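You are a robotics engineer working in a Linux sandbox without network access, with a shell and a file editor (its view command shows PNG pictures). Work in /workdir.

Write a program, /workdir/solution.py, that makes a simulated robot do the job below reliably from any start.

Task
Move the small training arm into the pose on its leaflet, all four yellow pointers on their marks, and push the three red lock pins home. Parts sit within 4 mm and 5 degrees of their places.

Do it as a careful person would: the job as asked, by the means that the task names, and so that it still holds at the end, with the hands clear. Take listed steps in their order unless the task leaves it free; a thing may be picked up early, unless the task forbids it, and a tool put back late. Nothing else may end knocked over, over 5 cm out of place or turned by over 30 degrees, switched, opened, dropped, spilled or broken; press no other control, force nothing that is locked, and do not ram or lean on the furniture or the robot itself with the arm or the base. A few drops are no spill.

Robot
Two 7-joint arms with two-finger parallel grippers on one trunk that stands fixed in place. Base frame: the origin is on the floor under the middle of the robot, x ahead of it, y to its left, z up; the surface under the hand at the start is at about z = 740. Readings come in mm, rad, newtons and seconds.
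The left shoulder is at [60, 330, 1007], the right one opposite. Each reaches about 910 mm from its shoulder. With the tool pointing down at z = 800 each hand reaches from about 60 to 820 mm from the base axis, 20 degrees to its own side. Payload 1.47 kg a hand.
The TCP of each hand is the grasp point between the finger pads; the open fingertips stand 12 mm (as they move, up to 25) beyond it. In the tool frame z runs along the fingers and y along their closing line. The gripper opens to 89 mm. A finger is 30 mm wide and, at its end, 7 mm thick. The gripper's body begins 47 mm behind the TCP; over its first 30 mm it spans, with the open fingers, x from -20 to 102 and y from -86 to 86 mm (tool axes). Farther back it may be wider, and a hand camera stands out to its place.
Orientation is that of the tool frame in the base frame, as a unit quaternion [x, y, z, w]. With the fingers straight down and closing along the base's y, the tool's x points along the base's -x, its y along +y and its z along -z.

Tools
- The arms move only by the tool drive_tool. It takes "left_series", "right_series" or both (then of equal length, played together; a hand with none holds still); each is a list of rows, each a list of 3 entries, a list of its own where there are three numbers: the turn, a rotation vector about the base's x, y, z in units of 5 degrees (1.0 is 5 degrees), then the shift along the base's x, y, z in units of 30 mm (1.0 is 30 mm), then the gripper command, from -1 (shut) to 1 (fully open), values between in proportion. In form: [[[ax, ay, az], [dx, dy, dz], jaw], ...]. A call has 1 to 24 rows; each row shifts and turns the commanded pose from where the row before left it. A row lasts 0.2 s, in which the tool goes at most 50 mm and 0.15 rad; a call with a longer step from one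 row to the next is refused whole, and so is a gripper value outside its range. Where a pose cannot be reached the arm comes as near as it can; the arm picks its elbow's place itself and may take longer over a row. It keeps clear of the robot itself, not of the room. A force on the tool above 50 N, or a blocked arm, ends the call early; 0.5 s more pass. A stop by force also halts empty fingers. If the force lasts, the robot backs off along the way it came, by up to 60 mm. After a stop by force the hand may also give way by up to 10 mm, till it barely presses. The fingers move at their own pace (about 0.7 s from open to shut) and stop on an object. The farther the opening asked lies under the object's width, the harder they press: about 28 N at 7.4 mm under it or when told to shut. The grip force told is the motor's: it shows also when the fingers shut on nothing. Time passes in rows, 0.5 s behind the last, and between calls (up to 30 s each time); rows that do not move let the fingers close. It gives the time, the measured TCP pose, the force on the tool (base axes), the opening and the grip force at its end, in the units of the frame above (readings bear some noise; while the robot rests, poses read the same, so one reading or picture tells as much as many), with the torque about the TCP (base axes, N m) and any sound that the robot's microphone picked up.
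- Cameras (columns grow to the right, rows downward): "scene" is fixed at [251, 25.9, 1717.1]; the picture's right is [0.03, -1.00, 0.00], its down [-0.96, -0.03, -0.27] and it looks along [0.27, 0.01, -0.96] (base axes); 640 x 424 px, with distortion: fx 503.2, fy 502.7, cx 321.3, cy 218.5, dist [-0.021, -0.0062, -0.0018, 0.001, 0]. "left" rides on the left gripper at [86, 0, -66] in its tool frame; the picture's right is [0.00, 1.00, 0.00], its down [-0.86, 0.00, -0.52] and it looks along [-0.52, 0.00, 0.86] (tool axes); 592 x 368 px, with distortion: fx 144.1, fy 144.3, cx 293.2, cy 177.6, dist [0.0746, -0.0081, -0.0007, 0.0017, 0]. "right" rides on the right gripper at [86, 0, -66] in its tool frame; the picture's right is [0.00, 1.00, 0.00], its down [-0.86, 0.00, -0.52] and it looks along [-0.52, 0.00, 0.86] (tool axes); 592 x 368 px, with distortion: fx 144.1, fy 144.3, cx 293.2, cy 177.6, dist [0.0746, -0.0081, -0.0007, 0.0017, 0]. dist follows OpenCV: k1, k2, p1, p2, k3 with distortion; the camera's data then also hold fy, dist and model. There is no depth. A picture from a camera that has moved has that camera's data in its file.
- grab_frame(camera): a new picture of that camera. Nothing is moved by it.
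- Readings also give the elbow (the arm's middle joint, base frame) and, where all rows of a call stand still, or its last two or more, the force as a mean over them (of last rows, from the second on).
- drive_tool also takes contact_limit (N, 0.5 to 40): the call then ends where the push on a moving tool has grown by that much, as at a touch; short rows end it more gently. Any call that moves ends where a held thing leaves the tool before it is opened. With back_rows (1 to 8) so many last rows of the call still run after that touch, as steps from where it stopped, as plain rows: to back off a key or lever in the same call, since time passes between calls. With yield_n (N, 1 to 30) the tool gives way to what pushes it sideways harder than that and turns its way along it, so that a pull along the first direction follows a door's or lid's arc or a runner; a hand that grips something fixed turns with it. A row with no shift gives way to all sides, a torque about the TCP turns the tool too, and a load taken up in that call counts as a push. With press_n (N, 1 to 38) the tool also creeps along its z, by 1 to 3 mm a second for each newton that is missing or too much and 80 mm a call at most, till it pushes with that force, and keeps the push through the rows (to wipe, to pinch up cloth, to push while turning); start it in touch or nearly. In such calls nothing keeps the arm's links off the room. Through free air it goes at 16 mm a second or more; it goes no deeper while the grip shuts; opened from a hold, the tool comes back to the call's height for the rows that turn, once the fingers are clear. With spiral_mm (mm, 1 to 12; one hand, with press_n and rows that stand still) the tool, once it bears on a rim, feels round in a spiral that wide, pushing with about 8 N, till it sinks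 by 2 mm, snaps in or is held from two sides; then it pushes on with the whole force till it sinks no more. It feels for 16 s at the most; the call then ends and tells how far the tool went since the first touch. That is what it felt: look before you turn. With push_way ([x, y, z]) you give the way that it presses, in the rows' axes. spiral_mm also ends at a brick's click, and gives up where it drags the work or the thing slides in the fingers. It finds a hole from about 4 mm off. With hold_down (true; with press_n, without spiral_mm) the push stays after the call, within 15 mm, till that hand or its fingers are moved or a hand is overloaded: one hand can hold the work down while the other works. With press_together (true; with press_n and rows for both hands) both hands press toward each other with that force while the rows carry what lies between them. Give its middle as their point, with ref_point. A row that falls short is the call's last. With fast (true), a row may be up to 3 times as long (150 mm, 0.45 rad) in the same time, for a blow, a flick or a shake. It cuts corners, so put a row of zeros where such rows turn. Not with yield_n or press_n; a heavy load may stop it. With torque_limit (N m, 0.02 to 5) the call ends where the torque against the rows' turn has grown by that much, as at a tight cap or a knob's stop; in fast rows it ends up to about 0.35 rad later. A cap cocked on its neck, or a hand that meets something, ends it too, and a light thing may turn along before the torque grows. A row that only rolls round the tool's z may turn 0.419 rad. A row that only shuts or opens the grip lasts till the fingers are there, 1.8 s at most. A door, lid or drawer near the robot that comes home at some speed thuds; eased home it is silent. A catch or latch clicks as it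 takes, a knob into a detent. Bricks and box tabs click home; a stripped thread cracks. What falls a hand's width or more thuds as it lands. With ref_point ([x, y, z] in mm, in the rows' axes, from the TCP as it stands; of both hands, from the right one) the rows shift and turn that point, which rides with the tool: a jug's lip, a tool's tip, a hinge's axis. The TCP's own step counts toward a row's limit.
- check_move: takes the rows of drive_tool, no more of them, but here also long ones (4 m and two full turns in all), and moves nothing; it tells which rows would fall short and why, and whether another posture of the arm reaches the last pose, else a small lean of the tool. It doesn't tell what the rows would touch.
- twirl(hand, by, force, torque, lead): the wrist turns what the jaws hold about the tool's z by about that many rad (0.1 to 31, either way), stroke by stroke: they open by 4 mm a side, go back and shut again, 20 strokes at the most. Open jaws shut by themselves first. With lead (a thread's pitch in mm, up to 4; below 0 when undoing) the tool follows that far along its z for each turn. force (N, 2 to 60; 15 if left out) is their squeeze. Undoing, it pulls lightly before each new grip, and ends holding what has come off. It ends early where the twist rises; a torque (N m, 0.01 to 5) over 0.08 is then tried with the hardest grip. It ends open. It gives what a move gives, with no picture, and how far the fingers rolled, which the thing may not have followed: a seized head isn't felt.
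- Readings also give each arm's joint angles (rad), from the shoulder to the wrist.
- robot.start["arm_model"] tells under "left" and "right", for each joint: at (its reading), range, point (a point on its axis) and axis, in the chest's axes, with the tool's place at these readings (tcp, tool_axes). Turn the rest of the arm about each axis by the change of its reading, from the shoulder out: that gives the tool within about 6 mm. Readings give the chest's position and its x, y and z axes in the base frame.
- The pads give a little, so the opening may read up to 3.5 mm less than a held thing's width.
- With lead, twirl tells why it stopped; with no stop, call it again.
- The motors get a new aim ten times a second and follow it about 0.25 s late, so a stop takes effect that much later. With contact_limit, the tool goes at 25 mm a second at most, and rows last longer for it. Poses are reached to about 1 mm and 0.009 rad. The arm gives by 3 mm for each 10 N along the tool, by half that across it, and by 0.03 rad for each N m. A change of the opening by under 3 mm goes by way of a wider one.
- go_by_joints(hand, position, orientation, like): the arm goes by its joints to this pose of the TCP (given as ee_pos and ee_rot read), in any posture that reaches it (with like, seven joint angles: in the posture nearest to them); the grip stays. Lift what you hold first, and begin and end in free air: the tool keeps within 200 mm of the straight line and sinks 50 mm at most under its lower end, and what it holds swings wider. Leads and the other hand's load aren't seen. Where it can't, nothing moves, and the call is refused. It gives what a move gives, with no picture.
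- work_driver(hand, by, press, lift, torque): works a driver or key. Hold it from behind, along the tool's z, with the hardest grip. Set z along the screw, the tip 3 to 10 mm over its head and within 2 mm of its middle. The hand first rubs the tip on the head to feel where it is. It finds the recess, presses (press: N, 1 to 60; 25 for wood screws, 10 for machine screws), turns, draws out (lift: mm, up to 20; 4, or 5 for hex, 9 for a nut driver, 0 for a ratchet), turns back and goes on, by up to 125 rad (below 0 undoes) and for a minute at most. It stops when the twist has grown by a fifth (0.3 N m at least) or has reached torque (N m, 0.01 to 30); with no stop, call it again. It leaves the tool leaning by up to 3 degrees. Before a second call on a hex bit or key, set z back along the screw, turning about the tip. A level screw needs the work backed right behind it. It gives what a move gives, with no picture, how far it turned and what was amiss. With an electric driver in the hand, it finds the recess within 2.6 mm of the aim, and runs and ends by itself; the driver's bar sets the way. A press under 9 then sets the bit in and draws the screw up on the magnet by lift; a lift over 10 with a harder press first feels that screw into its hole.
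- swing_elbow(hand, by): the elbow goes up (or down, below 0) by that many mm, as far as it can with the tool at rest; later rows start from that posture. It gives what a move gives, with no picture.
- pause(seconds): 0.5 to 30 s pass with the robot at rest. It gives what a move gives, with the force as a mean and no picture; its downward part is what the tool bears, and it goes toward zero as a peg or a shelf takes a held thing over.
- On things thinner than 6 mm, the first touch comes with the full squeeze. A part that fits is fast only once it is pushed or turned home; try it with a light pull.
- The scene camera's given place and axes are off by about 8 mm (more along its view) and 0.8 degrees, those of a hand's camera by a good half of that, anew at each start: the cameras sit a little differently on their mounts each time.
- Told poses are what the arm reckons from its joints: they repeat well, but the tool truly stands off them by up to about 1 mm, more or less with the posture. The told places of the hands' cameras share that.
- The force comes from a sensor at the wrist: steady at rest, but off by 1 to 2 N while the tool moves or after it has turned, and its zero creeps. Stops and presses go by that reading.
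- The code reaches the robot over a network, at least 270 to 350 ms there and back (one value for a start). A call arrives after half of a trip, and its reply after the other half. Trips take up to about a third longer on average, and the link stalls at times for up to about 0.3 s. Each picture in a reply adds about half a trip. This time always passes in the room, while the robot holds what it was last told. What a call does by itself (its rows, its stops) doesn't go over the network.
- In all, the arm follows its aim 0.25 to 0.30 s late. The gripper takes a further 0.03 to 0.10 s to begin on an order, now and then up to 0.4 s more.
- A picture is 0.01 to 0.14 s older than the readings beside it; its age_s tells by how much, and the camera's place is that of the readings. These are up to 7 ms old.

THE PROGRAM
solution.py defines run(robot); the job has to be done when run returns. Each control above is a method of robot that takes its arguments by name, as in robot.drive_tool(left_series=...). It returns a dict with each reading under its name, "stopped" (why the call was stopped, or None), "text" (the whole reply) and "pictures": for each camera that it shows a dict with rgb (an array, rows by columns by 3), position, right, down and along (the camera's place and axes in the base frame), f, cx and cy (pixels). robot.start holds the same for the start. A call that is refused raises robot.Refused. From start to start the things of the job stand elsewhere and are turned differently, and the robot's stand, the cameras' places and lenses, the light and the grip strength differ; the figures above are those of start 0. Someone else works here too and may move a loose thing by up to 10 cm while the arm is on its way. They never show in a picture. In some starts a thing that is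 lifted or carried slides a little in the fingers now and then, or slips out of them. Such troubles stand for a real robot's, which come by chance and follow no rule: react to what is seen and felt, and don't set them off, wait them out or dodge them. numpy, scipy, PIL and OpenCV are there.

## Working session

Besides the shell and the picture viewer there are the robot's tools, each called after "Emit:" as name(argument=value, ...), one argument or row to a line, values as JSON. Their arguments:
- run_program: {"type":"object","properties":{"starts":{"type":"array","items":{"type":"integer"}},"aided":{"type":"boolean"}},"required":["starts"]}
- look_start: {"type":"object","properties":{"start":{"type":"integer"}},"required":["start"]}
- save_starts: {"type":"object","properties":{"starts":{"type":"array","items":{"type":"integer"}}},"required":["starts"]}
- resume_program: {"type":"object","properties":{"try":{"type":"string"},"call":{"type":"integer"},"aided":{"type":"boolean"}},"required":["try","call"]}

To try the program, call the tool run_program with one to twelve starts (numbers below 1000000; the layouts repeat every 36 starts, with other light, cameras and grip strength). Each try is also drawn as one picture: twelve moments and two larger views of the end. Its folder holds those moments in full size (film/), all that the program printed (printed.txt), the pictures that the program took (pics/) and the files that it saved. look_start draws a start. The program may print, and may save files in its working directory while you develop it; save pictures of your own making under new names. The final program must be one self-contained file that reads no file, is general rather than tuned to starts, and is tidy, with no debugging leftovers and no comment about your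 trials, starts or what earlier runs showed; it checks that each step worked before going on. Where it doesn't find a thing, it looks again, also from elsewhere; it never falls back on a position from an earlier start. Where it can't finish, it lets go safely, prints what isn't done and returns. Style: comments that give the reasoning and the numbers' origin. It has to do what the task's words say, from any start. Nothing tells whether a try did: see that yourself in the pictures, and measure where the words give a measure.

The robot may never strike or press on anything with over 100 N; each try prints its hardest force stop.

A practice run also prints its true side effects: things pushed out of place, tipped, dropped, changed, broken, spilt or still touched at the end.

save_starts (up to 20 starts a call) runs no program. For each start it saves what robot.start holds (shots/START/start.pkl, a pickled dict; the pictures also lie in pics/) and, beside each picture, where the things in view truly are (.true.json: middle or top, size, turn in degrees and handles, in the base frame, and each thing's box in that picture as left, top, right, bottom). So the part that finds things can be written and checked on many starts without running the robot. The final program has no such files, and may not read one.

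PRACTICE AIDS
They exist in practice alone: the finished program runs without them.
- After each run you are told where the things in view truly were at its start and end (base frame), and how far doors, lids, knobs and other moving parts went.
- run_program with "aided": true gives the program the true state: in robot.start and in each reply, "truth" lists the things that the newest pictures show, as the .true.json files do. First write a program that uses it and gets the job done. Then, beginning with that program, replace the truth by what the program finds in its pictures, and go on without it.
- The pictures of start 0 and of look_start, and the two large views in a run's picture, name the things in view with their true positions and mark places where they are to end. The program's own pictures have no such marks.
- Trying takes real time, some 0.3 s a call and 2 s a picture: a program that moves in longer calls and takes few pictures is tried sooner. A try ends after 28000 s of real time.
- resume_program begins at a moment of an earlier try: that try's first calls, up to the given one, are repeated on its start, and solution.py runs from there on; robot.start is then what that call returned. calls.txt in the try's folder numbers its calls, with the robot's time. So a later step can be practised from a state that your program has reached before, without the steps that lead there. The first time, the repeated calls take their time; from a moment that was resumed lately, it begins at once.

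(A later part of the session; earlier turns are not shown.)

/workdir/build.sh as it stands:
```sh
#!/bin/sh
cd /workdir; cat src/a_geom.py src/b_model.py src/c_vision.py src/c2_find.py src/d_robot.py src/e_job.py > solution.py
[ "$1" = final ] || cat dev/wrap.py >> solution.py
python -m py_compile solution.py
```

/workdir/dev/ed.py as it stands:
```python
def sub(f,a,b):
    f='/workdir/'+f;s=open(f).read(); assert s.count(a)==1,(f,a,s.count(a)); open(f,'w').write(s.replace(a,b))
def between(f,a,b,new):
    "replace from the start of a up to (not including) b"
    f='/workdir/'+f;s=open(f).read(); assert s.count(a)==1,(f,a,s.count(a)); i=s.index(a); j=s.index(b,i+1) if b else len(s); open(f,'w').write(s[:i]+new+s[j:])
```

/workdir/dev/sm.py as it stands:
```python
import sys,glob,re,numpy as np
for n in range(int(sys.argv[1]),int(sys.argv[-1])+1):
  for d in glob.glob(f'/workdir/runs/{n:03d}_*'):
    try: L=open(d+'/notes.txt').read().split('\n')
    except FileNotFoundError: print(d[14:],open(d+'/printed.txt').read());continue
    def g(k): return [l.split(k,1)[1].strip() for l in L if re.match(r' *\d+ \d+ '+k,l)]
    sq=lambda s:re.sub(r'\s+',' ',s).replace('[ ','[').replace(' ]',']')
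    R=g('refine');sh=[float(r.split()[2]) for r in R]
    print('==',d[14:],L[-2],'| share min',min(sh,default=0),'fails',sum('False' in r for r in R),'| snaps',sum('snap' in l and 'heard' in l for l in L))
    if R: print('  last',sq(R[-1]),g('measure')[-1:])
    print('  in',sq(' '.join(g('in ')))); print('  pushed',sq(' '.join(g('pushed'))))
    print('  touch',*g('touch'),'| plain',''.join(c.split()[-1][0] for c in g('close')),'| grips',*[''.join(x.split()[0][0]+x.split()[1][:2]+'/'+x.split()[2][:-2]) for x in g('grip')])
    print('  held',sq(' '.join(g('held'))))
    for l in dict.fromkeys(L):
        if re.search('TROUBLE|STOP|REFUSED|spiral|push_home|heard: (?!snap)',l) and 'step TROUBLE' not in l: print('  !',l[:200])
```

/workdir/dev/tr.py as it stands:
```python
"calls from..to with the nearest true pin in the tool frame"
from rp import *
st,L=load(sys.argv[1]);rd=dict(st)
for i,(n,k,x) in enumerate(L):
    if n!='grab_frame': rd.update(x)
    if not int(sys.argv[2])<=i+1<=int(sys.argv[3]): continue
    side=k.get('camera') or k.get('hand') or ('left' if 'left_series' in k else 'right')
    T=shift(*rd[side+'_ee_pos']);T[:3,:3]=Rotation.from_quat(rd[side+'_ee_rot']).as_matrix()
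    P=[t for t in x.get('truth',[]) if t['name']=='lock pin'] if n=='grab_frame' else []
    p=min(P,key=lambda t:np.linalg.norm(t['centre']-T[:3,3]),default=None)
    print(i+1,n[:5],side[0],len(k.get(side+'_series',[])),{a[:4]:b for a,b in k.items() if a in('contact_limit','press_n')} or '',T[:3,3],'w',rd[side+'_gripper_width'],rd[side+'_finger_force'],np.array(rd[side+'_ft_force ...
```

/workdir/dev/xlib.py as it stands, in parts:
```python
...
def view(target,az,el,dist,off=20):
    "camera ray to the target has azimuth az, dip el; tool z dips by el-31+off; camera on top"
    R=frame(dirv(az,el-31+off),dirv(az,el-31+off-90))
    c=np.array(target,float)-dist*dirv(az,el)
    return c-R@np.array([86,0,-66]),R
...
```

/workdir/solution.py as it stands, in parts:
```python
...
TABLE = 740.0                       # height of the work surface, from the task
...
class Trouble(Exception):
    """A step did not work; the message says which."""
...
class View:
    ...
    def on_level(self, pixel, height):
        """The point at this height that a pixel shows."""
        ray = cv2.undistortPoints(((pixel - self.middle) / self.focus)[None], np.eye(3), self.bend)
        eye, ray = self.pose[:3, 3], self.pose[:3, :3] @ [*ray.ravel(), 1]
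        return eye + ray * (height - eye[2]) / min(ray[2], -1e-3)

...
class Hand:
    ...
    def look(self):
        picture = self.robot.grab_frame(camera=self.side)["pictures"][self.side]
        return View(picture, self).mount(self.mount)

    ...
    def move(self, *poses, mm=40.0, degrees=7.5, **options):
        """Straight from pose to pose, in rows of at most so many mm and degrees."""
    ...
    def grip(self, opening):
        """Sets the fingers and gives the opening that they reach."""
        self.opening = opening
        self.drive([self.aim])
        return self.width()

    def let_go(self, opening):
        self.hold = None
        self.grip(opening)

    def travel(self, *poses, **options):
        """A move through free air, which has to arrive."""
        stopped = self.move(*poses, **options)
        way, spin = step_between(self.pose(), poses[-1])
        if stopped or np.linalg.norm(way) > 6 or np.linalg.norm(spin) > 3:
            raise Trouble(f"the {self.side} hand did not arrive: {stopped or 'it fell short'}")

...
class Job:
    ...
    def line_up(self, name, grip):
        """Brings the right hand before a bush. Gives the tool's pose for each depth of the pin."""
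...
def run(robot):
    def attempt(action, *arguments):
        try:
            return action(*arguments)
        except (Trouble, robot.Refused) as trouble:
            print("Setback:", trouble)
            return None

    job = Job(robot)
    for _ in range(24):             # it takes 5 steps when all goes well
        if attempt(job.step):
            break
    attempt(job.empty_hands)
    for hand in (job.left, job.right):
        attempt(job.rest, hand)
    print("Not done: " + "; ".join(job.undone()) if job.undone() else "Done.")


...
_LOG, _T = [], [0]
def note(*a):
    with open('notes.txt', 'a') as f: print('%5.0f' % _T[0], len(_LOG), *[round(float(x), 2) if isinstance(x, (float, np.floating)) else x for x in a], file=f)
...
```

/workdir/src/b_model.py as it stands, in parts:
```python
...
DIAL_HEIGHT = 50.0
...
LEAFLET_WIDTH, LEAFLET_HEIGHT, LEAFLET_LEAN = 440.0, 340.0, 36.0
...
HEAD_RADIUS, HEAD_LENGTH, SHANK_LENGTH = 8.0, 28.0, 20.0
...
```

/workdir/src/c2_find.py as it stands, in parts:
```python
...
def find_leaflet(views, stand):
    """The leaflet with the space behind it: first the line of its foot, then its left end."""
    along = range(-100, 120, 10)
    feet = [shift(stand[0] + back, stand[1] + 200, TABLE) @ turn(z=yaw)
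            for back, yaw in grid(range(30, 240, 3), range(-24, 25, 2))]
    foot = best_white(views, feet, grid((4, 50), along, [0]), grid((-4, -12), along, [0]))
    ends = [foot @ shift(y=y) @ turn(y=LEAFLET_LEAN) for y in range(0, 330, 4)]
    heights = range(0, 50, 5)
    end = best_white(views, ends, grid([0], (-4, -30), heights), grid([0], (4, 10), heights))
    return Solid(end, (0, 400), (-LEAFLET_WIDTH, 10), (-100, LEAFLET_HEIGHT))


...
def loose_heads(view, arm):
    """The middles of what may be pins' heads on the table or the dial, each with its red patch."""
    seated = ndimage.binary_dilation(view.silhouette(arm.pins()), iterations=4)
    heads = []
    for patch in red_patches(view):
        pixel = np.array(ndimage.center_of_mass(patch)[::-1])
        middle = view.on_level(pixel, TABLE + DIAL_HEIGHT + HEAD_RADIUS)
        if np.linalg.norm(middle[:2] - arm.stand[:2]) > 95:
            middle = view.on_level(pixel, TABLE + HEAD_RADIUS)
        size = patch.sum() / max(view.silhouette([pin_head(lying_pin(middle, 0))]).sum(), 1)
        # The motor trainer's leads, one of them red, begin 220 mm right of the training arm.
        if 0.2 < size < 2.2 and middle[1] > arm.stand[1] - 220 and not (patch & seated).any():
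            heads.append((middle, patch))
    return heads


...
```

Emit:
run_program(
  starts=[7,20,2,3,6,9],
  aided=true,
)

```text
start 7: the program ran to its end; ended at 574 s after 269 calls; force stops 0; side effects: none; picture: runs/018_start7/film.png
truly, at the start (base frame, mm): lock pin middle [554.0, -96.0, 748.0], turned -78.0 degrees; lock pin middle [647.0, -43.0, 748.0], turned -155.0 degrees; lock pin middle [567.0, -188.0, 748.0], turned -87.0 degrees; green forearm middle [617.0, -296.0, 903.0], turned to -96.0 degrees (shut -105.0, open 20.0); orange claw middle [576.0, -247.0, 829.0], turned to 45.0 degrees (shut -80.0, open 80.0); blue upper arm middle [648.0, -333.0, 871.0], turned to 43.0 degrees (shut 30.0, open 120.0); brass thumb nut middle [505.0, 185.0, 748.0], turned 90.0 degrees; blue gear motor middle [605.0, 185.0, 751.0], turned -90.0 degrees; brass thumb nut middle [499.0, 245.0, 748.0], turned 90.0 degrees; rover wheel middle [606.0, 265.0, 771.0], turned -180.0 degrees; training arm turntable middle [675.0, -366.0, 819.0], turned to 40.0 degrees (shut -60.0, open 60.0); radio module middle [715.0, 160.0, 760.0], turned -88.0 degrees; brass thumb nut middle [505.0, 305.0, 748.0], turned 90.0 degrees; range sensor middle [774.0, 220.0, 754.0], turned -92.0 degrees; driver module middle [725.0, 280.0, 750.0], turned -84.0 degrees; black lead middle [575.0, -580.0, 743.0]
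truly, at the end (base frame, mm): lock pin middle [644.0, -358.0, 859.0], turned -91.0 degrees; lock pin middle [644.0, -343.0, 916.0], turned -96.0 degrees; lock pin middle [619.0, -423.0, 805.0], turned 95.0 degrees; green forearm middle [675.0, -327.0, 947.0], turned to -49.8 degrees (shut -105.0, open 20.0); orange claw middle [676.0, -237.0, 980.0], turned to -60.2 degrees (shut -80.0, open 80.0); blue upper arm middle [675.0, -350.0, 888.0], turned to 75.1 degrees (shut 30.0, open 120.0); spacer sleeve middle [510.0, 380.0, 754.0], turned 90.0 degrees; training arm turntable middle [674.0, -366.0, 819.0], turned to -0.4 degrees (shut -60.0, open 60.0); brass thumb nut middle [505.0, 305.0, 748.0], turned 90.0 degrees; brass thumb nut middle [499.0, 245.0, 748.0], turned 90.0 degrees; black lead middle [575.0, -580.0, 743.0]; rover chassis middle [680.0, 430.0, 780.0], turned -90.0 degrees; rover wheel middle [606.0, 265.0, 771.0], turned -180.0 degrees; brass thumb nut middle [505.0, 185.0, 748.0], turned 90.0 degrees
truly, parts that move: green forearm turns from -105 (shut) to 20 (open) degrees: -96 at the start, -96.2 to -49.5 on the way, -49.8 at the end; orange claw turns from -80 (shut) to 80 (open) degrees: 45 at the start, -60.2 to 45 on the way, -60.2 at the end; blue upper arm turns from 30 (shut) to 120 (open) degrees: 43 at the start, 42.8 to 75.5 on the way, 75.1 at the end; training arm turntable turns from -60 (shut) to 60 (open) degrees: 40 at the start, -0.4 to 40.3 on the way, -0.4 at the end
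Setback: the pin is no longer where it was
Setback: the pin slipped out of the fingers
Setback: the pin slipped out of the fingers
Setback: the right hand did not arrive: stopped in row 5 (right hand): the held thing left the tool
Done.

start 20: the program ran to its end; ended at 526 s after 239 calls; force stops 0; side effects: none; picture: runs/018_start20/film.png
truly, at the start (base frame, mm): lock pin middle [683.0, -44.0, 748.0], turned -34.0 degrees; lock pin middle [663.0, -235.0, 748.0], turned 3.0 degrees; lock pin middle [531.0, -153.0, 748.0], turned 54.0 degrees; green forearm middle [617.0, -296.0, 903.0], turned to -96.0 degrees (shut -105.0, open 20.0); blue upper arm middle [648.0, -333.0, 871.0], turned to 43.0 degrees (shut 30.0, open 120.0); orange claw middle [576.0, -247.0, 829.0], turned to 45.0 degrees (shut -80.0, open 80.0); training arm turntable middle [675.0, -366.0, 819.0], turned to 40.0 degrees (shut -60.0, open 60.0); brass thumb nut middle [505.0, 185.0, 748.0], turned 90.0 degrees; brass thumb nut middle [499.0, 245.0, 748.0], turned 90.0 degrees; blue gear motor middle [605.0, 185.0, 751.0], turned -90.0 degrees; rover wheel middle [606.0, 265.0, 771.0], turned -180.0 degrees; brass thumb nut middle [505.0, 305.0, 748.0], turned 90.0 degrees; black lead middle [575.0, -580.0, 743.0]; radio module middle [715.0, 160.0, 760.0], turned -88.0 degrees; black plug middle [672.0, -553.0, 746.0], turned -90.0 degrees; spacer sleeve middle [510.0, 380.0, 754.0], turned 90.0 degrees
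truly, at the end (base frame, mm): lock pin middle [644.0, -358.0, 859.0], turned 89.0 degrees; lock pin middle [644.0, -343.0, 916.0], turned -90.0 degrees; lock pin middle [619.0, -423.0, 805.0], turned 78.0 degrees; green forearm middle [675.0, -327.0, 947.0], turned to -50.9 degrees (shut -105.0, open 20.0); orange claw middle [676.0, -236.0, 979.0], turned to -60.3 degrees (shut -80.0, open 80.0); blue upper arm middle [675.0, -350.0, 888.0], turned to 75.2 degrees (shut 30.0, open 120.0); spacer sleeve middle [510.0, 380.0, 754.0], turned 90.0 degrees; training arm turntable middle [674.0, -366.0, 819.0], turned to -0.4 degrees (shut -60.0, open 60.0); brass thumb nut middle [505.0, 305.0, 748.0], turned 90.0 degrees; brass thumb nut middle [499.0, 245.0, 748.0], turned 90.0 degrees; black lead middle [575.0, -580.0, 743.0]; rover chassis middle [680.0, 430.0, 780.0], turned -90.0 degrees; rover wheel middle [606.0, 265.0, 771.0], turned -180.0 degrees; brass thumb nut middle [505.0, 185.0, 748.0], turned 90.0 degrees
truly, parts that move: green forearm turns from -105 (shut) to 20 (open) degrees: -96 at the start, -96.2 to -50.2 on the way, -50.9 at the end; blue upper arm turns from 30 (shut) to 120 (open) degrees: 43 at the start, 42.9 to 75.4 on the way, 75.2 at the end; orange claw turns from -80 (shut) to 80 (open) degrees: 45 at the start, -60.3 to 45 on the way, -60.3 at the end; training arm turntable turns from -60 (shut) to 60 (open) degrees: 40 at the start, -0.4 to 40 on the way, -0.4 at the end
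Setback: the right hand did not arrive: stopped in row 6 (right hand): the held thing left the tool
Setback: the right hand did not arrive: stopped in row 15 (right hand): the held thing left the tool
Done.

start 2: the program ran to its end; ended at 497 s after 233 calls; force stops 0; side effects: none; picture: runs/018_start2/film.png
truly, at the start (base frame, mm): lock pin middle [473.0, 286.0, 748.0], turned 178.0 degrees; lock pin middle [569.0, 111.0, 748.0], turned -155.0 degrees; lock pin middle [668.0, 292.0, 748.0], turned -38.0 degrees; green forearm middle [567.0, 4.0, 903.0], turned to -96.0 degrees (shut -105.0, open 20.0); blue upper arm middle [598.0, -32.0, 871.0], turned to 43.0 degrees (shut 30.0, open 120.0); orange claw middle [526.0, 53.0, 829.0], turned to 45.0 degrees (shut -80.0, open 80.0); training arm turntable middle [625.0, -66.0, 819.0], turned to 40.0 degrees (shut -60.0, open 60.0); brass thumb nut middle [455.0, 485.0, 748.0], turned 90.0 degrees; blue gear motor middle [555.0, 485.0, 751.0], turned -90.0 degrees; rover wheel middle [555.0, 565.0, 771.0], turned -180.0 degrees; brass thumb nut middle [449.0, 545.0, 748.0], turned 90.0 degrees; radio module middle [665.0, 460.0, 760.0], turned -88.0 degrees; brass thumb nut middle [455.0, 605.0, 748.0], turned 90.0 degrees; black lead middle [525.0, -280.0, 743.0]; black plug middle [622.0, -253.0, 746.0], turned -90.0 degrees; driver module middle [675.0, 580.0, 750.0], turned -84.0 degrees
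truly, at the end (base frame, mm): lock pin middle [594.0, -40.0, 915.0], turned -90.0 degrees; lock pin middle [569.0, -122.0, 805.0], turned -168.0 degrees; lock pin middle [594.0, -57.0, 859.0], turned -90.0 degrees; brass thumb nut middle [455.0, 485.0, 748.0], turned 90.0 degrees; brass thumb nut middle [449.0, 545.0, 748.0], turned 90.0 degrees; red lead middle [525.0, -390.0, 743.0]; brass thumb nut middle [455.0, 605.0, 748.0], turned 90.0 degrees; rover wheel middle [555.0, 565.0, 771.0], turned -180.0 degrees; black lead middle [525.0, -280.0, 743.0]; blue gear motor middle [555.0, 485.0, 751.0], turned -90.0 degrees; spacer sleeve middle [460.0, 680.0, 754.0], turned 90.0 degrees; red plug middle [622.0, -363.0, 746.0], turned -90.0 degrees; red plug middle [622.0, -417.0, 746.0], turned -90.0 degrees; black plug middle [622.0, -307.0, 746.0], turned -90.0 degrees; black plug middle [622.0, -253.0, 746.0], turned -90.0 degrees; radio module middle [665.0, 460.0, 760.0], turned -88.0 degrees
truly, parts that move: green forearm turns from -105 (shut) to 20 (open) degrees: -96 at the start, -96.2 to -49.7 on the way, -50.3 at the end; blue upper arm turns from 30 (shut) to 120 (open) degrees: 43 at the start, 42.9 to 74.7 on the way, 73.3 at the end; orange claw turns from -80 (shut) to 80 (open) degrees: 45 at the start, -60.2 to 45 on the way, -60.2 at the end; training arm turntable turns from -60 (shut) to 60 (open) degrees: 40 at the start, -0.4 to 40 on the way, -0.4 at the end
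Setback: the pin slipped out of the fingers
Done.

start 3: the program ran to its end; ended at 509 s after 236 calls; force stops 0; side effects: none; picture: runs/018_start3/film.png
truly, at the start (base frame, mm): lock pin middle [614.0, -18.0, 748.0], turned 177.0 degrees; lock pin middle [689.0, 87.0, 748.0], turned 148.0 degrees; lock pin middle [532.0, -48.0, 748.0], turned 158.0 degrees; blue upper arm middle [598.0, -183.0, 871.0], turned to 43.0 degrees (shut 30.0, open 120.0); green forearm middle [567.0, -146.0, 903.0], turned to -96.0 degrees (shut -105.0, open 20.0); training arm turntable middle [625.0, -216.0, 819.0], turned to 40.0 degrees (shut -60.0, open 60.0); orange claw middle [526.0, -97.0, 829.0], turned to 45.0 degrees (shut -80.0, open 80.0); black plug middle [622.0, -403.0, 746.0], turned -90.0 degrees; black lead middle [525.0, -430.0, 743.0]; black plug middle [622.0, -457.0, 746.0], turned -90.0 degrees; brass thumb nut middle [455.0, 335.0, 748.0], turned 90.0 degrees; red plug middle [622.0, -513.0, 746.0], turned -90.0 degrees; blue gear motor middle [555.0, 335.0, 751.0], turned -90.0 degrees; red lead middle [525.0, -540.0, 743.0]; brass thumb nut middle [449.0, 395.0, 748.0], turned 90.0 degrees; red plug middle [622.0, -567.0, 746.0], turned -90.0 degrees
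truly, at the end (base frame, mm): lock pin middle [594.0, -207.0, 859.0], turned -90.0 degrees; lock pin middle [594.0, -190.0, 915.0], turned -90.0 degrees; lock pin middle [569.0, -273.0, 805.0], turned 134.0 degrees; brass thumb nut middle [455.0, 455.0, 748.0], turned 90.0 degrees; spacer sleeve middle [460.0, 530.0, 754.0], turned 90.0 degrees; brass thumb nut middle [449.0, 395.0, 748.0], turned 90.0 degrees; green forearm middle [625.0, -174.0, 946.0], turned to -50.1 degrees (shut -105.0, open 20.0); blue upper arm middle [625.0, -199.0, 887.0], turned to 73.6 degrees (shut 30.0, open 120.0); black lead middle [525.0, -430.0, 743.0]; rover wheel middle [556.0, 415.0, 771.0], turned -180.0 degrees; brass thumb nut middle [455.0, 335.0, 748.0], turned 90.0 degrees; training arm turntable middle [624.0, -216.0, 819.0], turned to -0.4 degrees (shut -60.0, open 60.0); red lead middle [525.0, -540.0, 743.0]; orange claw middle [626.0, -83.0, 976.0], turned to -61.6 degrees (shut -80.0, open 80.0); blue gear motor middle [555.0, 335.0, 751.0], turned -90.0 degrees; black plug middle [622.0, -403.0, 746.0], turned -90.0 degrees
truly, parts that move: blue upper arm turns from 30 (shut) to 120 (open) degrees: 43 at the start, 42.9 to 74.5 on the way, 73.6 at the end; green forearm turns from -105 (shut) to 20 (open) degrees: -96 at the start, -96.2 to -48.6 on the way, -50.1 at the end; training arm turntable turns from -60 (shut) to 60 (open) degrees: 40 at the start, -0.4 to 40 on the way, -0.4 at the end; orange claw turns from -80 (shut) to 80 (open) degrees: 45 at the start, -61.6 to 45 on the way, -61.6 at the end
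Done.

start 6: the program ran to its end; ended at 427 s after 208 calls; force stops 0; side effects: none; picture: runs/018_start6/film.png
truly, at the start (base frame, mm): lock pin middle [551.0, -105.0, 748.0], turned -49.0 degrees; lock pin middle [715.0, 176.0, 748.0], turned -33.0 degrees; lock pin middle [660.0, 71.0, 748.0], turned -4.0 degrees; spacer sleeve middle [510.0, 530.0, 754.0], turned 90.0 degrees; green forearm middle [617.0, -146.0, 903.0], turned to -96.0 degrees (shut -105.0, open 20.0); orange claw middle [576.0, -97.0, 829.0], turned to 45.0 degrees (shut -80.0, open 80.0); rover chassis middle [680.0, 580.0, 780.0], turned -90.0 degrees; brass thumb nut middle [505.0, 455.0, 748.0], turned 90.0 degrees; blue upper arm middle [648.0, -182.0, 871.0], turned to 43.0 degrees (shut 30.0, open 120.0); rover wheel middle [606.0, 415.0, 771.0], turned -180.0 degrees; brass thumb nut middle [499.0, 395.0, 748.0], turned 90.0 degrees; training arm turntable middle [675.0, -216.0, 819.0], turned to 40.0 degrees (shut -60.0, open 60.0); controller deck middle [746.0, 804.0, 750.0], turned -93.0 degrees; brass thumb nut middle [505.0, 335.0, 748.0], turned 90.0 degrees
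truly, at the end (base frame, mm): lock pin middle [619.0, -272.0, 805.0], turned 163.0 degrees; lock pin middle [644.0, -192.0, 916.0], turned -90.0 degrees; lock pin middle [644.0, -207.0, 859.0], turned -91.0 degrees; brass thumb nut middle [505.0, 455.0, 748.0], turned 90.0 degrees; spacer sleeve middle [510.0, 530.0, 754.0], turned 90.0 degrees; brass thumb nut middle [499.0, 395.0, 748.0], turned 90.0 degrees; green forearm middle [675.0, -176.0, 947.0], turned to -50.5 degrees (shut -105.0, open 20.0); brass thumb nut middle [505.0, 335.0, 748.0], turned 90.0 degrees; black lead middle [575.0, -430.0, 743.0]; blue upper arm middle [675.0, -199.0, 888.0], turned to 74.8 degrees (shut 30.0, open 120.0); rover wheel middle [606.0, 415.0, 771.0], turned -180.0 degrees; red lead middle [575.0, -540.0, 743.0]; training arm turntable middle [674.0, -216.0, 819.0], turned to -0.4 degrees (shut -60.0, open 60.0); blue gear motor middle [605.0, 335.0, 751.0], turned -90.0 degrees; orange claw middle [676.0, -85.0, 978.0], turned to -60.6 degrees (shut -80.0, open 80.0); black plug middle [672.0, -403.0, 746.0], turned -90.0 degrees
truly, parts that move: green forearm turns from -105 (shut) to 20 (open) degrees: -96 at the start, -96.4 to -50 on the way, -50.5 at the end; orange claw turns from -80 (shut) to 80 (open) degrees: 45 at the start, -60.6 to 45 on the way, -60.6 at the end; blue upper arm turns from 30 (shut) to 120 (open) degrees: 43 at the start, 42.9 to 75.4 on the way, 74.8 at the end; training arm turntable turns from -60 (shut) to 60 (open) degrees: 40 at the start, -0.4 to 40.6 on the way, -0.4 at the end
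Setback: the pin slipped out of the fingers
Done.

start 9: the program ran to its end; ended at 433 s after 197 calls; force stops 0; side effects: none; picture: runs/018_start9/film.png
truly, at the start (base frame, mm): lock pin middle [652.0, 127.0, 748.0], turned 125.0 degrees; lock pin middle [376.0, 148.0, 748.0], turned 8.0 degrees; lock pin middle [554.0, -35.0, 748.0], turned 52.0 degrees; green forearm middle [567.0, -146.0, 903.0], turned to -96.0 degrees (shut -105.0, open 20.0); blue upper arm middle [598.0, -182.0, 871.0], turned to 43.0 degrees (shut 30.0, open 120.0); orange claw middle [526.0, -97.0, 829.0], turned to 45.0 degrees (shut -80.0, open 80.0); training arm turntable middle [625.0, -216.0, 819.0], turned to 40.0 degrees (shut -60.0, open 60.0); brass thumb nut middle [455.0, 335.0, 748.0], turned 90.0 degrees; blue gear motor middle [555.0, 335.0, 751.0], turned -90.0 degrees; brass thumb nut middle [449.0, 395.0, 748.0], turned 90.0 degrees; rover wheel middle [556.0, 415.0, 771.0], turned -180.0 degrees; brass thumb nut middle [455.0, 455.0, 748.0], turned 90.0 degrees; black lead middle [525.0, -430.0, 743.0]; radio module middle [665.0, 310.0, 760.0], turned -88.0 degrees; black plug middle [622.0, -403.0, 746.0], turned -90.0 degrees
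truly, at the end (base frame, mm): lock pin middle [594.0, -206.0, 859.0], turned -90.0 degrees; lock pin middle [594.0, -189.0, 915.0], turned -90.0 degrees; lock pin middle [569.0, -272.0, 805.0], turned 57.0 degrees; brass thumb nut middle [455.0, 455.0, 748.0], turned 90.0 degrees; spacer sleeve middle [460.0, 530.0, 754.0], turned 90.0 degrees; brass thumb nut middle [449.0, 395.0, 748.0], turned 90.0 degrees; green forearm middle [625.0, -173.0, 946.0], turned to -50.4 degrees (shut -105.0, open 20.0); blue upper arm middle [625.0, -198.0, 887.0], turned to 73.2 degrees (shut 30.0, open 120.0); black lead middle [525.0, -430.0, 743.0]; rover wheel middle [556.0, 415.0, 771.0], turned -180.0 degrees; brass thumb nut middle [455.0, 335.0, 748.0], turned 90.0 degrees; training arm turntable middle [624.0, -216.0, 819.0], turned to -0.4 degrees (shut -60.0, open 60.0); red lead middle [525.0, -540.0, 743.0]; blue gear motor middle [555.0, 335.0, 751.0], turned -90.0 degrees; orange claw middle [626.0, -81.0, 975.0], turned to -60.0 degrees (shut -80.0, open 80.0); black plug middle [622.0, -403.0, 746.0], turned -90.0 degrees
truly, parts that move: green forearm turns from -105 (shut) to 20 (open) degrees: -96 at the start, -96.2 to -49.9 on the way, -50.4 at the end; blue upper arm turns from 30 (shut) to 120 (open) degrees: 43 at the start, 42.7 to 74.4 on the way, 73.2 at the end; orange claw turns from -80 (shut) to 80 (open) degrees: 45 at the start, -60 to 45 on the way, -60 at the end; training arm turntable turns from -60 (shut) to 60 (open) degrees: 40 at the start, -0.5 to 40 on the way, -0.4 at the end
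Done.
```

```bash
cd /workdir/dev && export OMP_NUM_THREADS=1 && python sm.py 18 | grep -v '^  last' | cut -c1-260
```

```text
== 018_start7   574 269 cpu 42.51 | share min 0.72 fails 0 | snaps 3
  in [-11.8 0.8 0.6] [-13.1 -0.1 0.] [-8.8 0.2 0.1]
  pushed 16 [3.3 0.2 0.7] 16 [2. -0.2 0.2] 16 [1.9 0.5 -0.1]
  touch 0.3 0.3 0.1 0.0 0.1 0.3 0.1 | plain TTTTTTTT | grips r16/20 r16/15 r16/15 r16/15 r16/15 r16/15 r16/15 r16/15
  held [-1.7 -0.2 0.1] [-1.3 -0.1 0.2] [-0.5 0.4 -0.1]
  !    46 22 pick TROUBLE the pin is no longer where it was
  !    85 41 pick TROUBLE the pin slipped out of the fingers
  !    86 42 STOP stopped in row 1 (right hand): the held thing left the tool; the commanded pose is now the measured one
  !   287 136 pick TROUBLE the pin slipped out of the fingers
  !   288 137 STOP stopped in row 1 (right hand): the held thing left the tool; the commanded pose is now the measured one
  !   428 201 STOP stopped in row 5 (right hand): the held thing left the tool; the commanded pose is now the measured one
  !   428 201 pick TROUBLE the right hand did not arrive: stopped in row 5 (right hand): the held thing left the tool
== 018_start3   509 236 cpu 38.42 | share min 0.72 fails 0 | snaps 3
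  in [-8. 0.2 0.2] [-8.8 0.3 0.4] [-7.9 -0.2 0.9]
  pushed 16 [3.4 -0. 0.4] 16 [0.9 0.4 0.1] 16 [1.5 0.3 0.8]
  touch 0.5 0.64 0.56 0.6 0.5 0.5 | plain TTTTTT | grips r16/20 r16/0 r16/30 r16/15 r16/15 r16/15
  held [-2. -0.6 -0.5] [-1.6 -0.3 -0.5] [-2.1 -0.4 -0.9]
== 018_start2   497 233 cpu 36.27 | share min 0.63 fails 0 | snaps 3
  in [-8. -0. 0.9] [-13.3 -0.2 0.1] [-8.3 -0.5 0.6]
  pushed 16 [2.4 0.2 0.9] 16 [1.2 -0.4 0.3] 16 [0.2 0.9 0.5]
  touch 0.0 -0.06 0.0 0.0 -0.2 -0.1 0.1 | plain TTTTTT | grips l16/20 l16/0 r16/15 r16/15 r16/15 r16/15 r16/15
  held [-1.1 0.9 0.9] [-1.2 -0.4 0.2] [-0.3 -0.5 0.5]
  !   383 178 pick TROUBLE the pin slipped out of the fingers
  !   384 179 STOP stopped in row 1 (right hand): the held thing left the tool; the commanded pose is now the measured one
== 018_start6   426 208 cpu 31.0 | share min 0.7 fails 0 | snaps 3
  in [-8.1 0. 0.2] [-11.8 -0.6 0.4] [-11.5 -0.3 -0.5]
  pushed 16 [3.4 0.1 0.] 16 [3.4 -0.7 0.7] 16 [4. -0.4 0.2]
  touch -0.9 -1.34 -1.14 0.4 0.7 0.4 | plain TTTTTT | grips r16/20 r16/30 r16/30 r16/15 r16/15 r16/15
  held [-2.8 0.5 0.6] [-3.1 0.5 -0.7] [-3.8 -0. -0.5]
  !    93 45 pick TROUBLE the pin slipped out of the fingers
  !    94 46 STOP stopped in row 1 (right hand): the held thing left the tool; the commanded pose is now the measured one
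== 018_start9   433 197 cpu 34.69 | share min 0.71 fails 0 | snaps 3
  in [-11.3 0.8 1.1] [-9.1 -0.2 -0.1] [-8.8 -0.2 -0.1]
  pushed 16 [1.7 0.7 1.] 16 [3.8 -0.3 0.1] 16 [2.9 1.7 -0.4]
  touch 1.18 0.3 0.2 0.4 0.3 | plain TTTTT | grips r48/20 r16/15 r16/15 r16/15 r16/15
  held [-0.3 0. -1.6] [-3.8 0. -0.2] [-2. -0.4 -0.3]
== 018_start20   526 239 cpu 42.57 | share min 0.67 fails 0 | snaps 3
  in [-8.1 1. 0.1] [-11.5 -1. 1.] [-8.5 -0. 0.3]
  pushed 16 [2.6 0.9 0.] 16 [2.1 -0.4 0.4] 16 [3.8 0.2 0.3]
  touch -0.6 -0.3 -0.3 0.0 0.2 0.1 | plain TFTTTTT | grips r16/20 r16/20 r16/15 r16/15 r16/15 r16/15
  held [-1.9 0.3 -0.1] [-1.4 0.2 -0.5] [-3.6 0.1 0.1]
  !    56 27 STOP stopped in row 6 (right hand): the held thing left the tool; the commanded pose is now the measured one
  !    56 27 lay_down TROUBLE the right hand did not arrive: stopped in row 6 (right hand): the held thing left the tool
  !   320 147 STOP stopped in row 15 (right hand): the held thing left the tool; the commanded pose is now the measured one
  !   320 147 ['heard: thud']
  !   320 147 insert TROUBLE the right hand did not arrive: stopped in row 15 (right hand): the held thing left the tool
```

```bash
cd /workdir/dev && export OMP_NUM_THREADS=1 && python tr.py 18.7 35 42; python tr.py 18.7 133 137;  python tr.py 18.7 198 201; python tr.py 18.2 175 179; python tr.py 18.6 42 46; python tr.py 18.20 23 27; python tr.py 18.20 144 147; echo; python tr.py 18.3 20 30
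```

```text
35 drive r 2 {'cont': 6} [716.3 -65.1 792.2] w 31.9 0.0 [-0.1  0.1  0. ] 
36 grab_ r 0  [716.3 -65.1 792.2] w 31.9 0.0 [-0.1  0.1  0. ]  [726.0, -81.0, 748.0] 30.0 90 [ 6.51 -0.43 47.52]
37 drive r 1 {'cont': 6} [715.7 -64.4 781.2] w 31.9 0.1 [-0.1  0.2 -0.3] 
38 drive r 10 {'cont': 3} [715.7 -64.3 768.1] w 31.9 0.0 [-0.4 -0.2  0.5] stopped in row 10 (right hand): the force on the t
39 drive r 1  [715.7 -64.3 768.1] w 31.9 0.0 [-0.5  0.   0.1] 
40 drive r 1  [715.8 -64.2 768.6] w 15.1 26.1 [-0.3 -0.2  1.9] 
41 drive r 5  [711.2 -55.7 841.1] w 0.0 19.6 [-0.3  0.1 -0.3] 
42 drive r 1  [711.2 -55.9 840.7] w 0.0 20.2 [-0.3  0.1 -0.1] stopped in row 1 (right hand): the held thing left
133 drive r 10 {'cont': 3} [ 551.8 -188.7  767.9] w 32.3 0.2 [0.3 0.  0.1] stopped in row 10 (right hand): the force on the t
134 drive r 1  [ 551.8 -188.8  767.9] w 32.3 0.1 [0.1 0.1 0.2] 
135 drive r 1  [ 551.9 -188.8  768.4] w 15.5 26.0 [ 0.2 -0.5  1.1] 
136 drive r 5  [ 540.8 -190.   841.4] w 0.0 19.6 [ 0.3 -0.1 -0.1] 
137 drive r 1  [ 540.8 -190.   841.3] w 0.0 19.3 [ 0.2 -0.2  0. ] stopped in row 1 (right hand): the held thing left
198 drive r 10 {'cont': 3} [540.8 -98.4 767.9] w 32.3 0.0 [-0.2 -0.5  0.7] stopped in row 10 (right hand): the force on the t
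199 drive r 1  [540.8 -98.4 768. ] w 32.3 0.0 [-0.2  0.   0.1] 
200 drive r 1  [540.9 -98.4 768.4] w 15.5 25.8 [0.  0.4 1. ] 
201 drive r 5  [ 526.3 -102.4  841.7] w 0.0 19.3 [0.  0.1 0. ] stopped in row 5 (right hand): the held thing left
175 drive r 10 {'cont': 3} [474.  290.2 767.6] w 32.4 0.5 [0.1 0.1 0.4] stopped in row 10 (right hand): the force on the t
176 drive r 1  [474.  290.1 767.7] w 32.4 0.3 [ 0.1 -0.2  0.1] 
177 drive r 1  [474.3 290.1 768.3] w 15.5 27.7 [ 0.1 -0.5  0.8] 
178 drive r 5  [472.7 277.  841.2] w 0.0 19.2 [ 0.1 -0.2  0. ] 
179 drive r 1  [472.6 277.1 841.1] w 0.0 21.2 [ 0.2 -0.1  0.1] stopped in row 1 (right hand): the held thing left
42 drive r 10 {'cont': 3} [705.6 162.6 767.6] w 31.6 0.0 [0.3 0.1 0.4] stopped in row 10 (right hand): the force on the t
43 drive r 1  [705.6 162.6 767.6] w 31.6 0.2 [ 0.2 -0.2  0.5] 
44 drive r 1  [705.6 162.7 768.1] w 15.6 28.4 [0.1 0.3 1. ] 
45 drive r 5  [694.2 145.4 836.6] w 0.0 22.7 [ 0.   0.1 -0.3] 
46 drive r 1  [694.7 144.8 837.5] w 0.0 22.5 [ 0.3  0.1 -0.1] stopped in row 1 (right hand): the held thing left
23 drive r 1  [674.5 -56.4 767.9] w 31.5 0.0 [-0.5 -0.4  0.3] 
24 drive r 1  [674.6 -56.4 768.2] w 15.6 28.1 [ 0.1 -0.4  1. ] 
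25 drive r 5  [663.8 -69.9 840.6] w 15.6 28.0 [-0.2 -0.4 -0.2] 
26 grab_ l 0  [ 369.7  479.6 1060. ] w 88.8 0.1 [-0.2 -0.4  0. ]  [673.0, -57.0, 820.0] -34.0 90 [ 399.61 -355.97  388.74]
27 drive r 6  [471.2 -73.8 849.3] w 0.0 22.8 [-0.3  0.4 -0.1] stopped in row 6 (right hand): the held thing left
144 drive r 1  [ 542.7 -162.7  767.6] w 31.5 0.0 [ 0.4 -0.1  0.1] 
145 drive r 1  [ 542.9 -162.8  767.9] w 15.6 27.9 [ 0.1 -0.4  0.8] 
146 drive r 5  [ 552.4 -168.9  842.4] w 15.6 27.7 [ 0.8 -0.1 -0.8] 
147 drive r 21  [ 466.7 -297.3  882.7] w 0.0 23.3 [ 0.   0.  -1.6] stopped in row 15 (right hand): the held thing lef

20 grab_ r 0  [536.7 -35.7 794.1] w 31.7 0.2 [0.2 0.  0.2]  [532.0, -48.0, 748.0] 158.0 90 [ 3.25  0.21 47.83]
21 drive r 1 {'cont': 6} [536.8 -35.6 783.3] w 31.7 0.0 [ 0.  -0.1 -0.1] 
22 drive r 10 {'cont': 3} [537.  -35.9 768.9] w 31.7 0.0 [-0.2 -0.2  0.5] stopped in row 10 (right hand): the force on the t
23 drive r 1  [537.  -35.9 768.9] w 31.7 0.0 [-0.1  0.1  0.2] 
24 drive r 1  [537.2 -35.9 769.2] w 15.6 27.9 [ 0.6 -0.2  0.9] 
25 drive r 5  [543.5 -18.3 840.9] w 15.6 27.2 [-0.1 -0.1 -0.6] 
26 grab_ l 0  [ 369.7  479.8 1059.7] w 88.9 0.1 [-2.3 -0.7  0.4]  [539.0, -30.0, 820.0] 159.0 90 [ 420.94 -233.66  337.98]
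27 drive r 16  [428.  -60.  841.4] w 15.6 27.6 [ 0.1 -0.4  0. ] 
28 drive r 2  [443.6 -59.8 794. ] w 15.6 27.6 [-0.2 -0.2 -0.3] 
29 drive r 10 {'cont': 3} [444.5 -60.2 769.3] w 15.6 27.7 [-0.2 -0.1  0. ] stopped in row 10 (right hand): the force on the t
30 drive r 1  [443.3 -60.5 770.4] w 15.6 28.4 [-0.1 -0.2 -0.1] 
```

```bash
cd /workdir/dev && export OMP_NUM_THREADS=1 && python - <<'EOF'
from ed import *
sub('src/c2_find.py','''        middle = view.on_level(pixel, TABLE + DIAL_HEIGHT + HEAD_RADIUS)
        if np.linalg.norm(middle[:2] - arm.stand[:2]) > 95:
            middle = view.on_level(pixel, TABLE + HEAD_RADIUS)
''','''        for radius, height in SURFACES:
            middle = view.on_level(pixel, TABLE + height + HEAD_RADIUS)
            if np.linalg.norm(middle[:2] - arm.stand[:2]) < radius:
                break
''')
sub('src/b_model.py','''LEAFLET_WIDTH, ''','''# What a pin can lie on, by its distance from the training arm's axis: disc, dial and table.
SURFACES = [(62.5, 55.5), (97, DIAL_HEIGHT), (np.inf, 0)]
LEAFLET_WIDTH, ''')
EOF
cat > hack.py <<'EOF'

_ins = Job.insert; _did = set()
def _insert(s, name):
    h = s.right
    if name not in _did:
        _did.add(name); s.line_up(name, h.hold); h.grip(30); h.grip(0); h.look()
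        note('HACK dropped', [(t['centre'], t['tilt']) for t in _LOG[-1][2]['truth'] if t['name'] == 'lock pin']); raise Trouble('hack')
    if name == 'shoulder':
        at = s.line_up(name, h.hold); h.travel(at(-28)); h.move(at(-6), mm=2, contact_limit=6); h.let_go(32); h.move(at(-60), mm=10); s.arm.depths[name] = -8.; return
    return _ins(s, name)
Job.insert = _insert
EOF
cd .. && ./build.sh && cat dev/hack.py >> solution.py && sed -i 's/for _ in range(24): /for _ in range(12): /' solution.py; sed -i "s/'TROUBLE|STOP/'HACK|TROUBLE|STOP/" dev/sm.py
```

```text
(no output)
```

Emit:
run_program(
  starts=[12,13,22],
  aided=true,
)

```text
start 12: the program ran to its end; ended at 569 s after 253 calls; force stops 0; side effects: none; picture: runs/019_start12/film.png
truly, at the start (base frame, mm): lock pin middle [496.0, 51.0, 748.0], turned 131.0 degrees; lock pin middle [477.0, -70.0, 748.0], turned 40.0 degrees; lock pin middle [556.0, -36.0, 748.0], turned 10.0 degrees; green forearm middle [617.0, -146.0, 903.0], turned to -96.0 degrees (shut -105.0, open 20.0); blue upper arm middle [648.0, -182.0, 871.0], turned to 43.0 degrees (shut 30.0, open 120.0); training arm turntable middle [675.0, -216.0, 819.0], turned to 40.0 degrees (shut -60.0, open 60.0); orange claw middle [576.0, -97.0, 829.0], turned to 45.0 degrees (shut -80.0, open 80.0); black lead middle [575.0, -430.0, 743.0]; black plug middle [672.0, -403.0, 746.0], turned -90.0 degrees; black plug middle [672.0, -457.0, 746.0], turned -90.0 degrees; red plug middle [672.0, -513.0, 746.0], turned -90.0 degrees; red lead middle [575.0, -540.0, 743.0]; red plug middle [672.0, -567.0, 746.0], turned -90.0 degrees; brass thumb nut middle [505.0, 335.0, 748.0], turned 90.0 degrees; leaflet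 middle [893.0, -45.0, 873.0], turned -84.0 degrees
truly, at the end (base frame, mm): lock pin middle [462.0, -59.0, 748.0], turned -173.0 degrees; lock pin middle [619.0, -272.0, 805.0], turned -172.0 degrees; lock pin middle [644.0, -207.0, 859.0], turned -176.0 degrees; brass thumb nut middle [505.0, 455.0, 748.0], turned 90.0 degrees; brass thumb nut middle [499.0, 395.0, 748.0], turned 90.0 degrees; brass thumb nut middle [505.0, 335.0, 748.0], turned 90.0 degrees; green forearm middle [675.0, -175.0, 947.0], turned to -51.1 degrees (shut -105.0, open 20.0); black lead middle [575.0, -430.0, 743.0]; blue upper arm middle [675.0, -199.0, 888.0], turned to 74.6 degrees (shut 30.0, open 120.0); rover wheel middle [606.0, 415.0, 771.0], turned -180.0 degrees; red lead middle [575.0, -540.0, 743.0]; training arm turntable middle [674.0, -216.0, 819.0], turned to -0.5 degrees (shut -60.0, open 60.0); blue gear motor middle [605.0, 335.0, 751.0], turned -90.0 degrees; orange claw middle [676.0, -84.0, 977.0], turned to -59.4 degrees (shut -80.0, open 80.0); black plug middle [672.0, -403.0, 746.0], turned -90.0 degrees; black plug middle [672.0, -457.0, 746.0], turned -90.0 degrees
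truly, parts that move: green forearm turns from -105 (shut) to 20 (open) degrees: -96 at the start, -96.2 to -50.3 on the way, -51.1 at the end; blue upper arm turns from 30 (shut) to 120 (open) degrees: 43 at the start, 42.7 to 74.8 on the way, 74.6 at the end; training arm turntable turns from -60 (shut) to 60 (open) degrees: 40 at the start, -0.6 to 40 on the way, -0.5 at the end; orange claw turns from -80 (shut) to 80 (open) degrees: 45 at the start, -59.4 to 45 on the way, -59.4 at the end
Setback: hack
Setback: hack
Setback: hack
Setback: the right hand did not arrive: stopped in row 13 (right hand): the held thing left the tool
Setback: the pin slipped out of the fingers
Not done: the elbow's pin is not home

start 13: the program ran to its end; ended at 594 s after 264 calls; force stops 0; side effects: none; picture: runs/019_start13/film.png
truly, at the start (base frame, mm): lock pin middle [629.0, -16.0, 748.0], turned -178.0 degrees; lock pin middle [445.0, -120.0, 748.0], turned 111.0 degrees; lock pin middle [458.0, -70.0, 748.0], turned 108.0 degrees; green forearm middle [567.0, -146.0, 903.0], turned to -96.0 degrees (shut -105.0, open 20.0); orange claw middle [526.0, -97.0, 829.0], turned to 45.0 degrees (shut -80.0, open 80.0); blue upper arm middle [598.0, -182.0, 871.0], turned to 43.0 degrees (shut 30.0, open 120.0); training arm turntable middle [625.0, -216.0, 819.0], turned to 40.0 degrees (shut -60.0, open 60.0); brass thumb nut middle [455.0, 335.0, 748.0], turned 90.0 degrees; blue gear motor middle [555.0, 335.0, 751.0], turned -90.0 degrees; black lead middle [525.0, -430.0, 743.0]; radio module middle [665.0, 310.0, 760.0], turned -88.0 degrees; brass thumb nut middle [449.0, 395.0, 748.0], turned 90.0 degrees; rover wheel middle [556.0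, 415.0, 771.0], turned -180.0 degrees; leaflet middle [796.0, -100.0, 873.0], turned -83.0 degrees
truly, at the end (base frame, mm): lock pin middle [594.0, -207.0, 859.0], turned 90.0 degrees; lock pin middle [569.0, -272.0, 805.0], turned -177.0 degrees; lock pin middle [123.0, -181.0, 54.0], turned 165.0 degrees; brass thumb nut middle [455.0, 455.0, 748.0], turned 90.0 degrees; spacer sleeve middle [460.0, 530.0, 754.0], turned 90.0 degrees; green forearm middle [625.0, -176.0, 947.0], turned to -50.6 degrees (shut -105.0, open 20.0); brass thumb nut middle [449.0, 395.0, 748.0], turned 90.0 degrees; blue upper arm middle [625.0, -199.0, 888.0], turned to 74.8 degrees (shut 30.0, open 120.0); black lead middle [525.0, -430.0, 743.0]; rover wheel middle [556.0, 415.0, 771.0], turned -180.0 degrees; brass thumb nut middle [455.0, 335.0, 748.0], turned 90.0 degrees; training arm turntable middle [624.0, -216.0, 819.0], turned to -0.5 degrees (shut -60.0, open 60.0); red lead middle [525.0, -540.0, 743.0]; orange claw middle [626.0, -85.0, 978.0], turned to -60.3 degrees (shut -80.0, open 80.0); blue gear motor middle [555.0, 335.0, 751.0], turned -90.0 degrees; black plug middle [622.0, -403.0, 746.0], turned -90.0 degrees
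truly, parts that move: green forearm turns from -105 (shut) to 20 (open) degrees: -96 at the start, -96.2 to -50.1 on the way, -50.6 at the end; orange claw turns from -80 (shut) to 80 (open) degrees: 45 at the start, -60.3 to 45 on the way, -60.3 at the end; blue upper arm turns from 30 (shut) to 120 (open) degrees: 43 at the start, 42.8 to 75 on the way, 74.8 at the end; training arm turntable turns from -60 (shut) to 60 (open) degrees: 40 at the start, -0.5 to 40 on the way, -0.5 at the end
Setback: hack
Setback: hack
Setback: no loose pin is in sight and within reach
Setback: no loose pin is in sight and within reach
Not done: the elbow's pin is not home

start 22: the program ran to its end; ended at 552 s after 265 calls; force stops 0; side effects: none; picture: runs/019_start22/film.png
truly, at the start (base frame, mm): lock pin middle [427.0, 11.0, 748.0], turned 164.0 degrees; lock pin middle [430.0, 260.0, 748.0], turned -115.0 degrees; lock pin middle [496.0, 246.0, 748.0], turned 140.0 degrees; green forearm middle [567.0, -46.0, 903.0], turned to -96.0 degrees (shut -105.0, open 20.0); orange claw middle [526.0, 3.0, 829.0], turned to 45.0 degrees (shut -80.0, open 80.0); blue upper arm middle [598.0, -83.0, 871.0], turned to 43.0 degrees (shut 30.0, open 120.0); spacer sleeve middle [460.0, 630.0, 754.0], turned 90.0 degrees; brass thumb nut middle [455.0, 555.0, 748.0], turned 90.0 degrees; brass thumb nut middle [449.0, 495.0, 748.0], turned 90.0 degrees; training arm turntable middle [625.0, -116.0, 819.0], turned to 40.0 degrees (shut -60.0, open 60.0); brass thumb nut middle [455.0, 435.0, 748.0], turned 90.0 degrees; rover wheel middle [556.0, 515.0, 771.0], turned -180.0 degrees; rover chassis middle [630.0, 680.0, 780.0], turned -90.0 degrees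; blue gear motor middle [555.0, 435.0, 751.0], turned -90.0 degrees
truly, at the end (base frame, mm): lock pin middle [569.0, -173.0, 805.0], turned 146.0 degrees; lock pin middle [594.0, -90.0, 916.0], turned 88.0 degrees; lock pin middle [594.0, -107.0, 859.0], turned -91.0 degrees; brass thumb nut middle [449.0, 495.0, 748.0], turned 90.0 degrees; brass thumb nut middle [455.0, 435.0, 748.0], turned 90.0 degrees; brass thumb nut middle [455.0, 555.0, 748.0], turned 90.0 degrees; rover wheel middle [556.0, 515.0, 771.0], turned -180.0 degrees; black lead middle [525.0, -330.0, 743.0]; red lead middle [525.0, -440.0, 743.0]; spacer sleeve middle [460.0, 630.0, 754.0], turned 90.0 degrees; blue gear motor middle [555.0, 435.0, 751.0], turned -90.0 degrees; black plug middle [622.0, -357.0, 746.0], turned -90.0 degrees; red plug middle [622.0, -413.0, 746.0], turned -90.0 degrees; black plug middle [622.0, -303.0, 746.0], turned -90.0 degrees; red plug middle [622.0, -467.0, 746.0], turned -90.0 degrees; green forearm middle [625.0, -74.0, 946.0], turned to -50.5 degrees (shut -105.0, open 20.0)
truly, parts that move: green forearm turns from -105 (shut) to 20 (open) degrees: -96 at the start, -96.3 to -49.9 on the way, -50.5 at the end; orange claw turns from -80 (shut) to 80 (open) degrees: 45 at the start, -60.4 to 45 on the way, -60.4 at the end; blue upper arm turns from 30 (shut) to 120 (open) degrees: 43 at the start, 42.8 to 74.7 on the way, 73.5 at the end; training arm turntable turns from -60 (shut) to 60 (open) degrees: 40 at the start, -0.5 to 40 on the way, -0.4 at the end
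Setback: hack
Setback: the pin is no longer where it was
Setback: hack
Setback: hack
Done.
```

```bash
cd /workdir/dev && export OMP_NUM_THREADS=1 && python sm.py 19 | grep -v '^  last' | cut -c1-220
```

```text
== 019_start22   552 265 cpu 42.4 | share min 0.72 fails 0 | snaps 3
  in [-8.8 -0.2 0.4]
  pushed 16 [1.5 1.2 0.6]
  touch -0.1 -0.2 0.0 -0.2 0.1 -0.2 -0.3 | plain TTTTTT | grips r16/15 r16/15 r16/15 r16/15 r16/20 r16/15 r16/15 r16/15
  held [-1.4 -0. 0.4]
  !   171 80 HACK dropped [([568.0, -175.0, 819.0], 5), ([430.0, 260.0, 748.0], 90), ([496.0, 246.0, 748.0], 90)]
  !   202 92 push_home 1.6
  !   258 123 pick TROUBLE the pin is no longer where it was
  !   311 148 HACK dropped [([569.0, -174.0, 805.0], 1), ([430.0, 260.0, 748.0], 90), ([523.0, 5.0, 748.0], 90)]
  !   434 205 push_home 1.25
  !   482 228 ['heard: thud, thud, thud']
  !   484 230 HACK dropped [([568.0, -173.0, 805.0], 0), ([359.0, 92.0, 748.0], 90), ([594.0, -107.0, 859.0], 91)]
== 019_start13   594 264 cpu 49.66 | share min 0.72 fails 0 | snaps 2
  in 
  pushed 
  touch 0.34 0.5 0.3 0.3 | plain TTTT | grips r16/0 r16/15 r16/15 r16/15
  held 
  !   229 113 HACK dropped [([459.0, 0.0, 748.0], 90), ([569.0, -273.0, 818.0], 2), ([458.0, -70.0, 748.0], 90)]
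  !   260 125 push_home 2.02
  !   314 150 HACK dropped [([459.0, 0.0, 748.0], 90), ([569.0, -273.0, 805.0], 0), ([124.0, -181.0, 52.0], 90)]
  !   402 187 push_home -5.42
  !   427 197 push_home -4.59
  !   452 207 push_home -3.69
  !   481 218 push_home 0.55
== 019_start12   568 253 cpu 43.28 | share min 0.73 fails 0 | snaps 2
  in 
  pushed 
  touch 0.2 0.0 0.1 0.5 0.3 0.1 | plain TTTTTT | grips r16/15 r16/15 r16/15 r16/15 r16/15 r16/15
  held 
  !   177 81 HACK dropped [([496.0, 51.0, 748.0], 90), ([618.0, -271.0, 820.0], 6), ([556.0, -36.0, 748.0], 90)]
  !   206 93 push_home 1.23
  !   251 117 HACK dropped [([496.0, 51.0, 748.0], 90), ([619.0, -272.0, 805.0], 1), ([522.0, -121.0, 748.0], 90)]
  !   335 154 push_home -6.49
  !   361 164 push_home -4.35
  !   387 174 push_home -3.28
  !   414 184 push_home -0.04
  !   465 207 ['heard: thud, thud']
  !   467 209 HACK dropped [([453.0, -71.0, 748.0], 90), ([619.0, -272.0, 805.0], 0), ([644.0, -207.0, 859.0], 91)]
  !   523 231 STOP stopped in row 13 (right hand): the held thing left the tool; the commanded pose is now the measured one
  !   523 231 ['heard: thud']
  !   523 231 insert TROUBLE the right hand did not arrive: stopped in row 13 (right hand): the held thing left the tool
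  !   564 251 pick TROUBLE the pin slipped out of the fingers
  !   565 252 STOP stopped in row 1 (right hand): the held thing left the tool; the commanded pose is now the measured one
```

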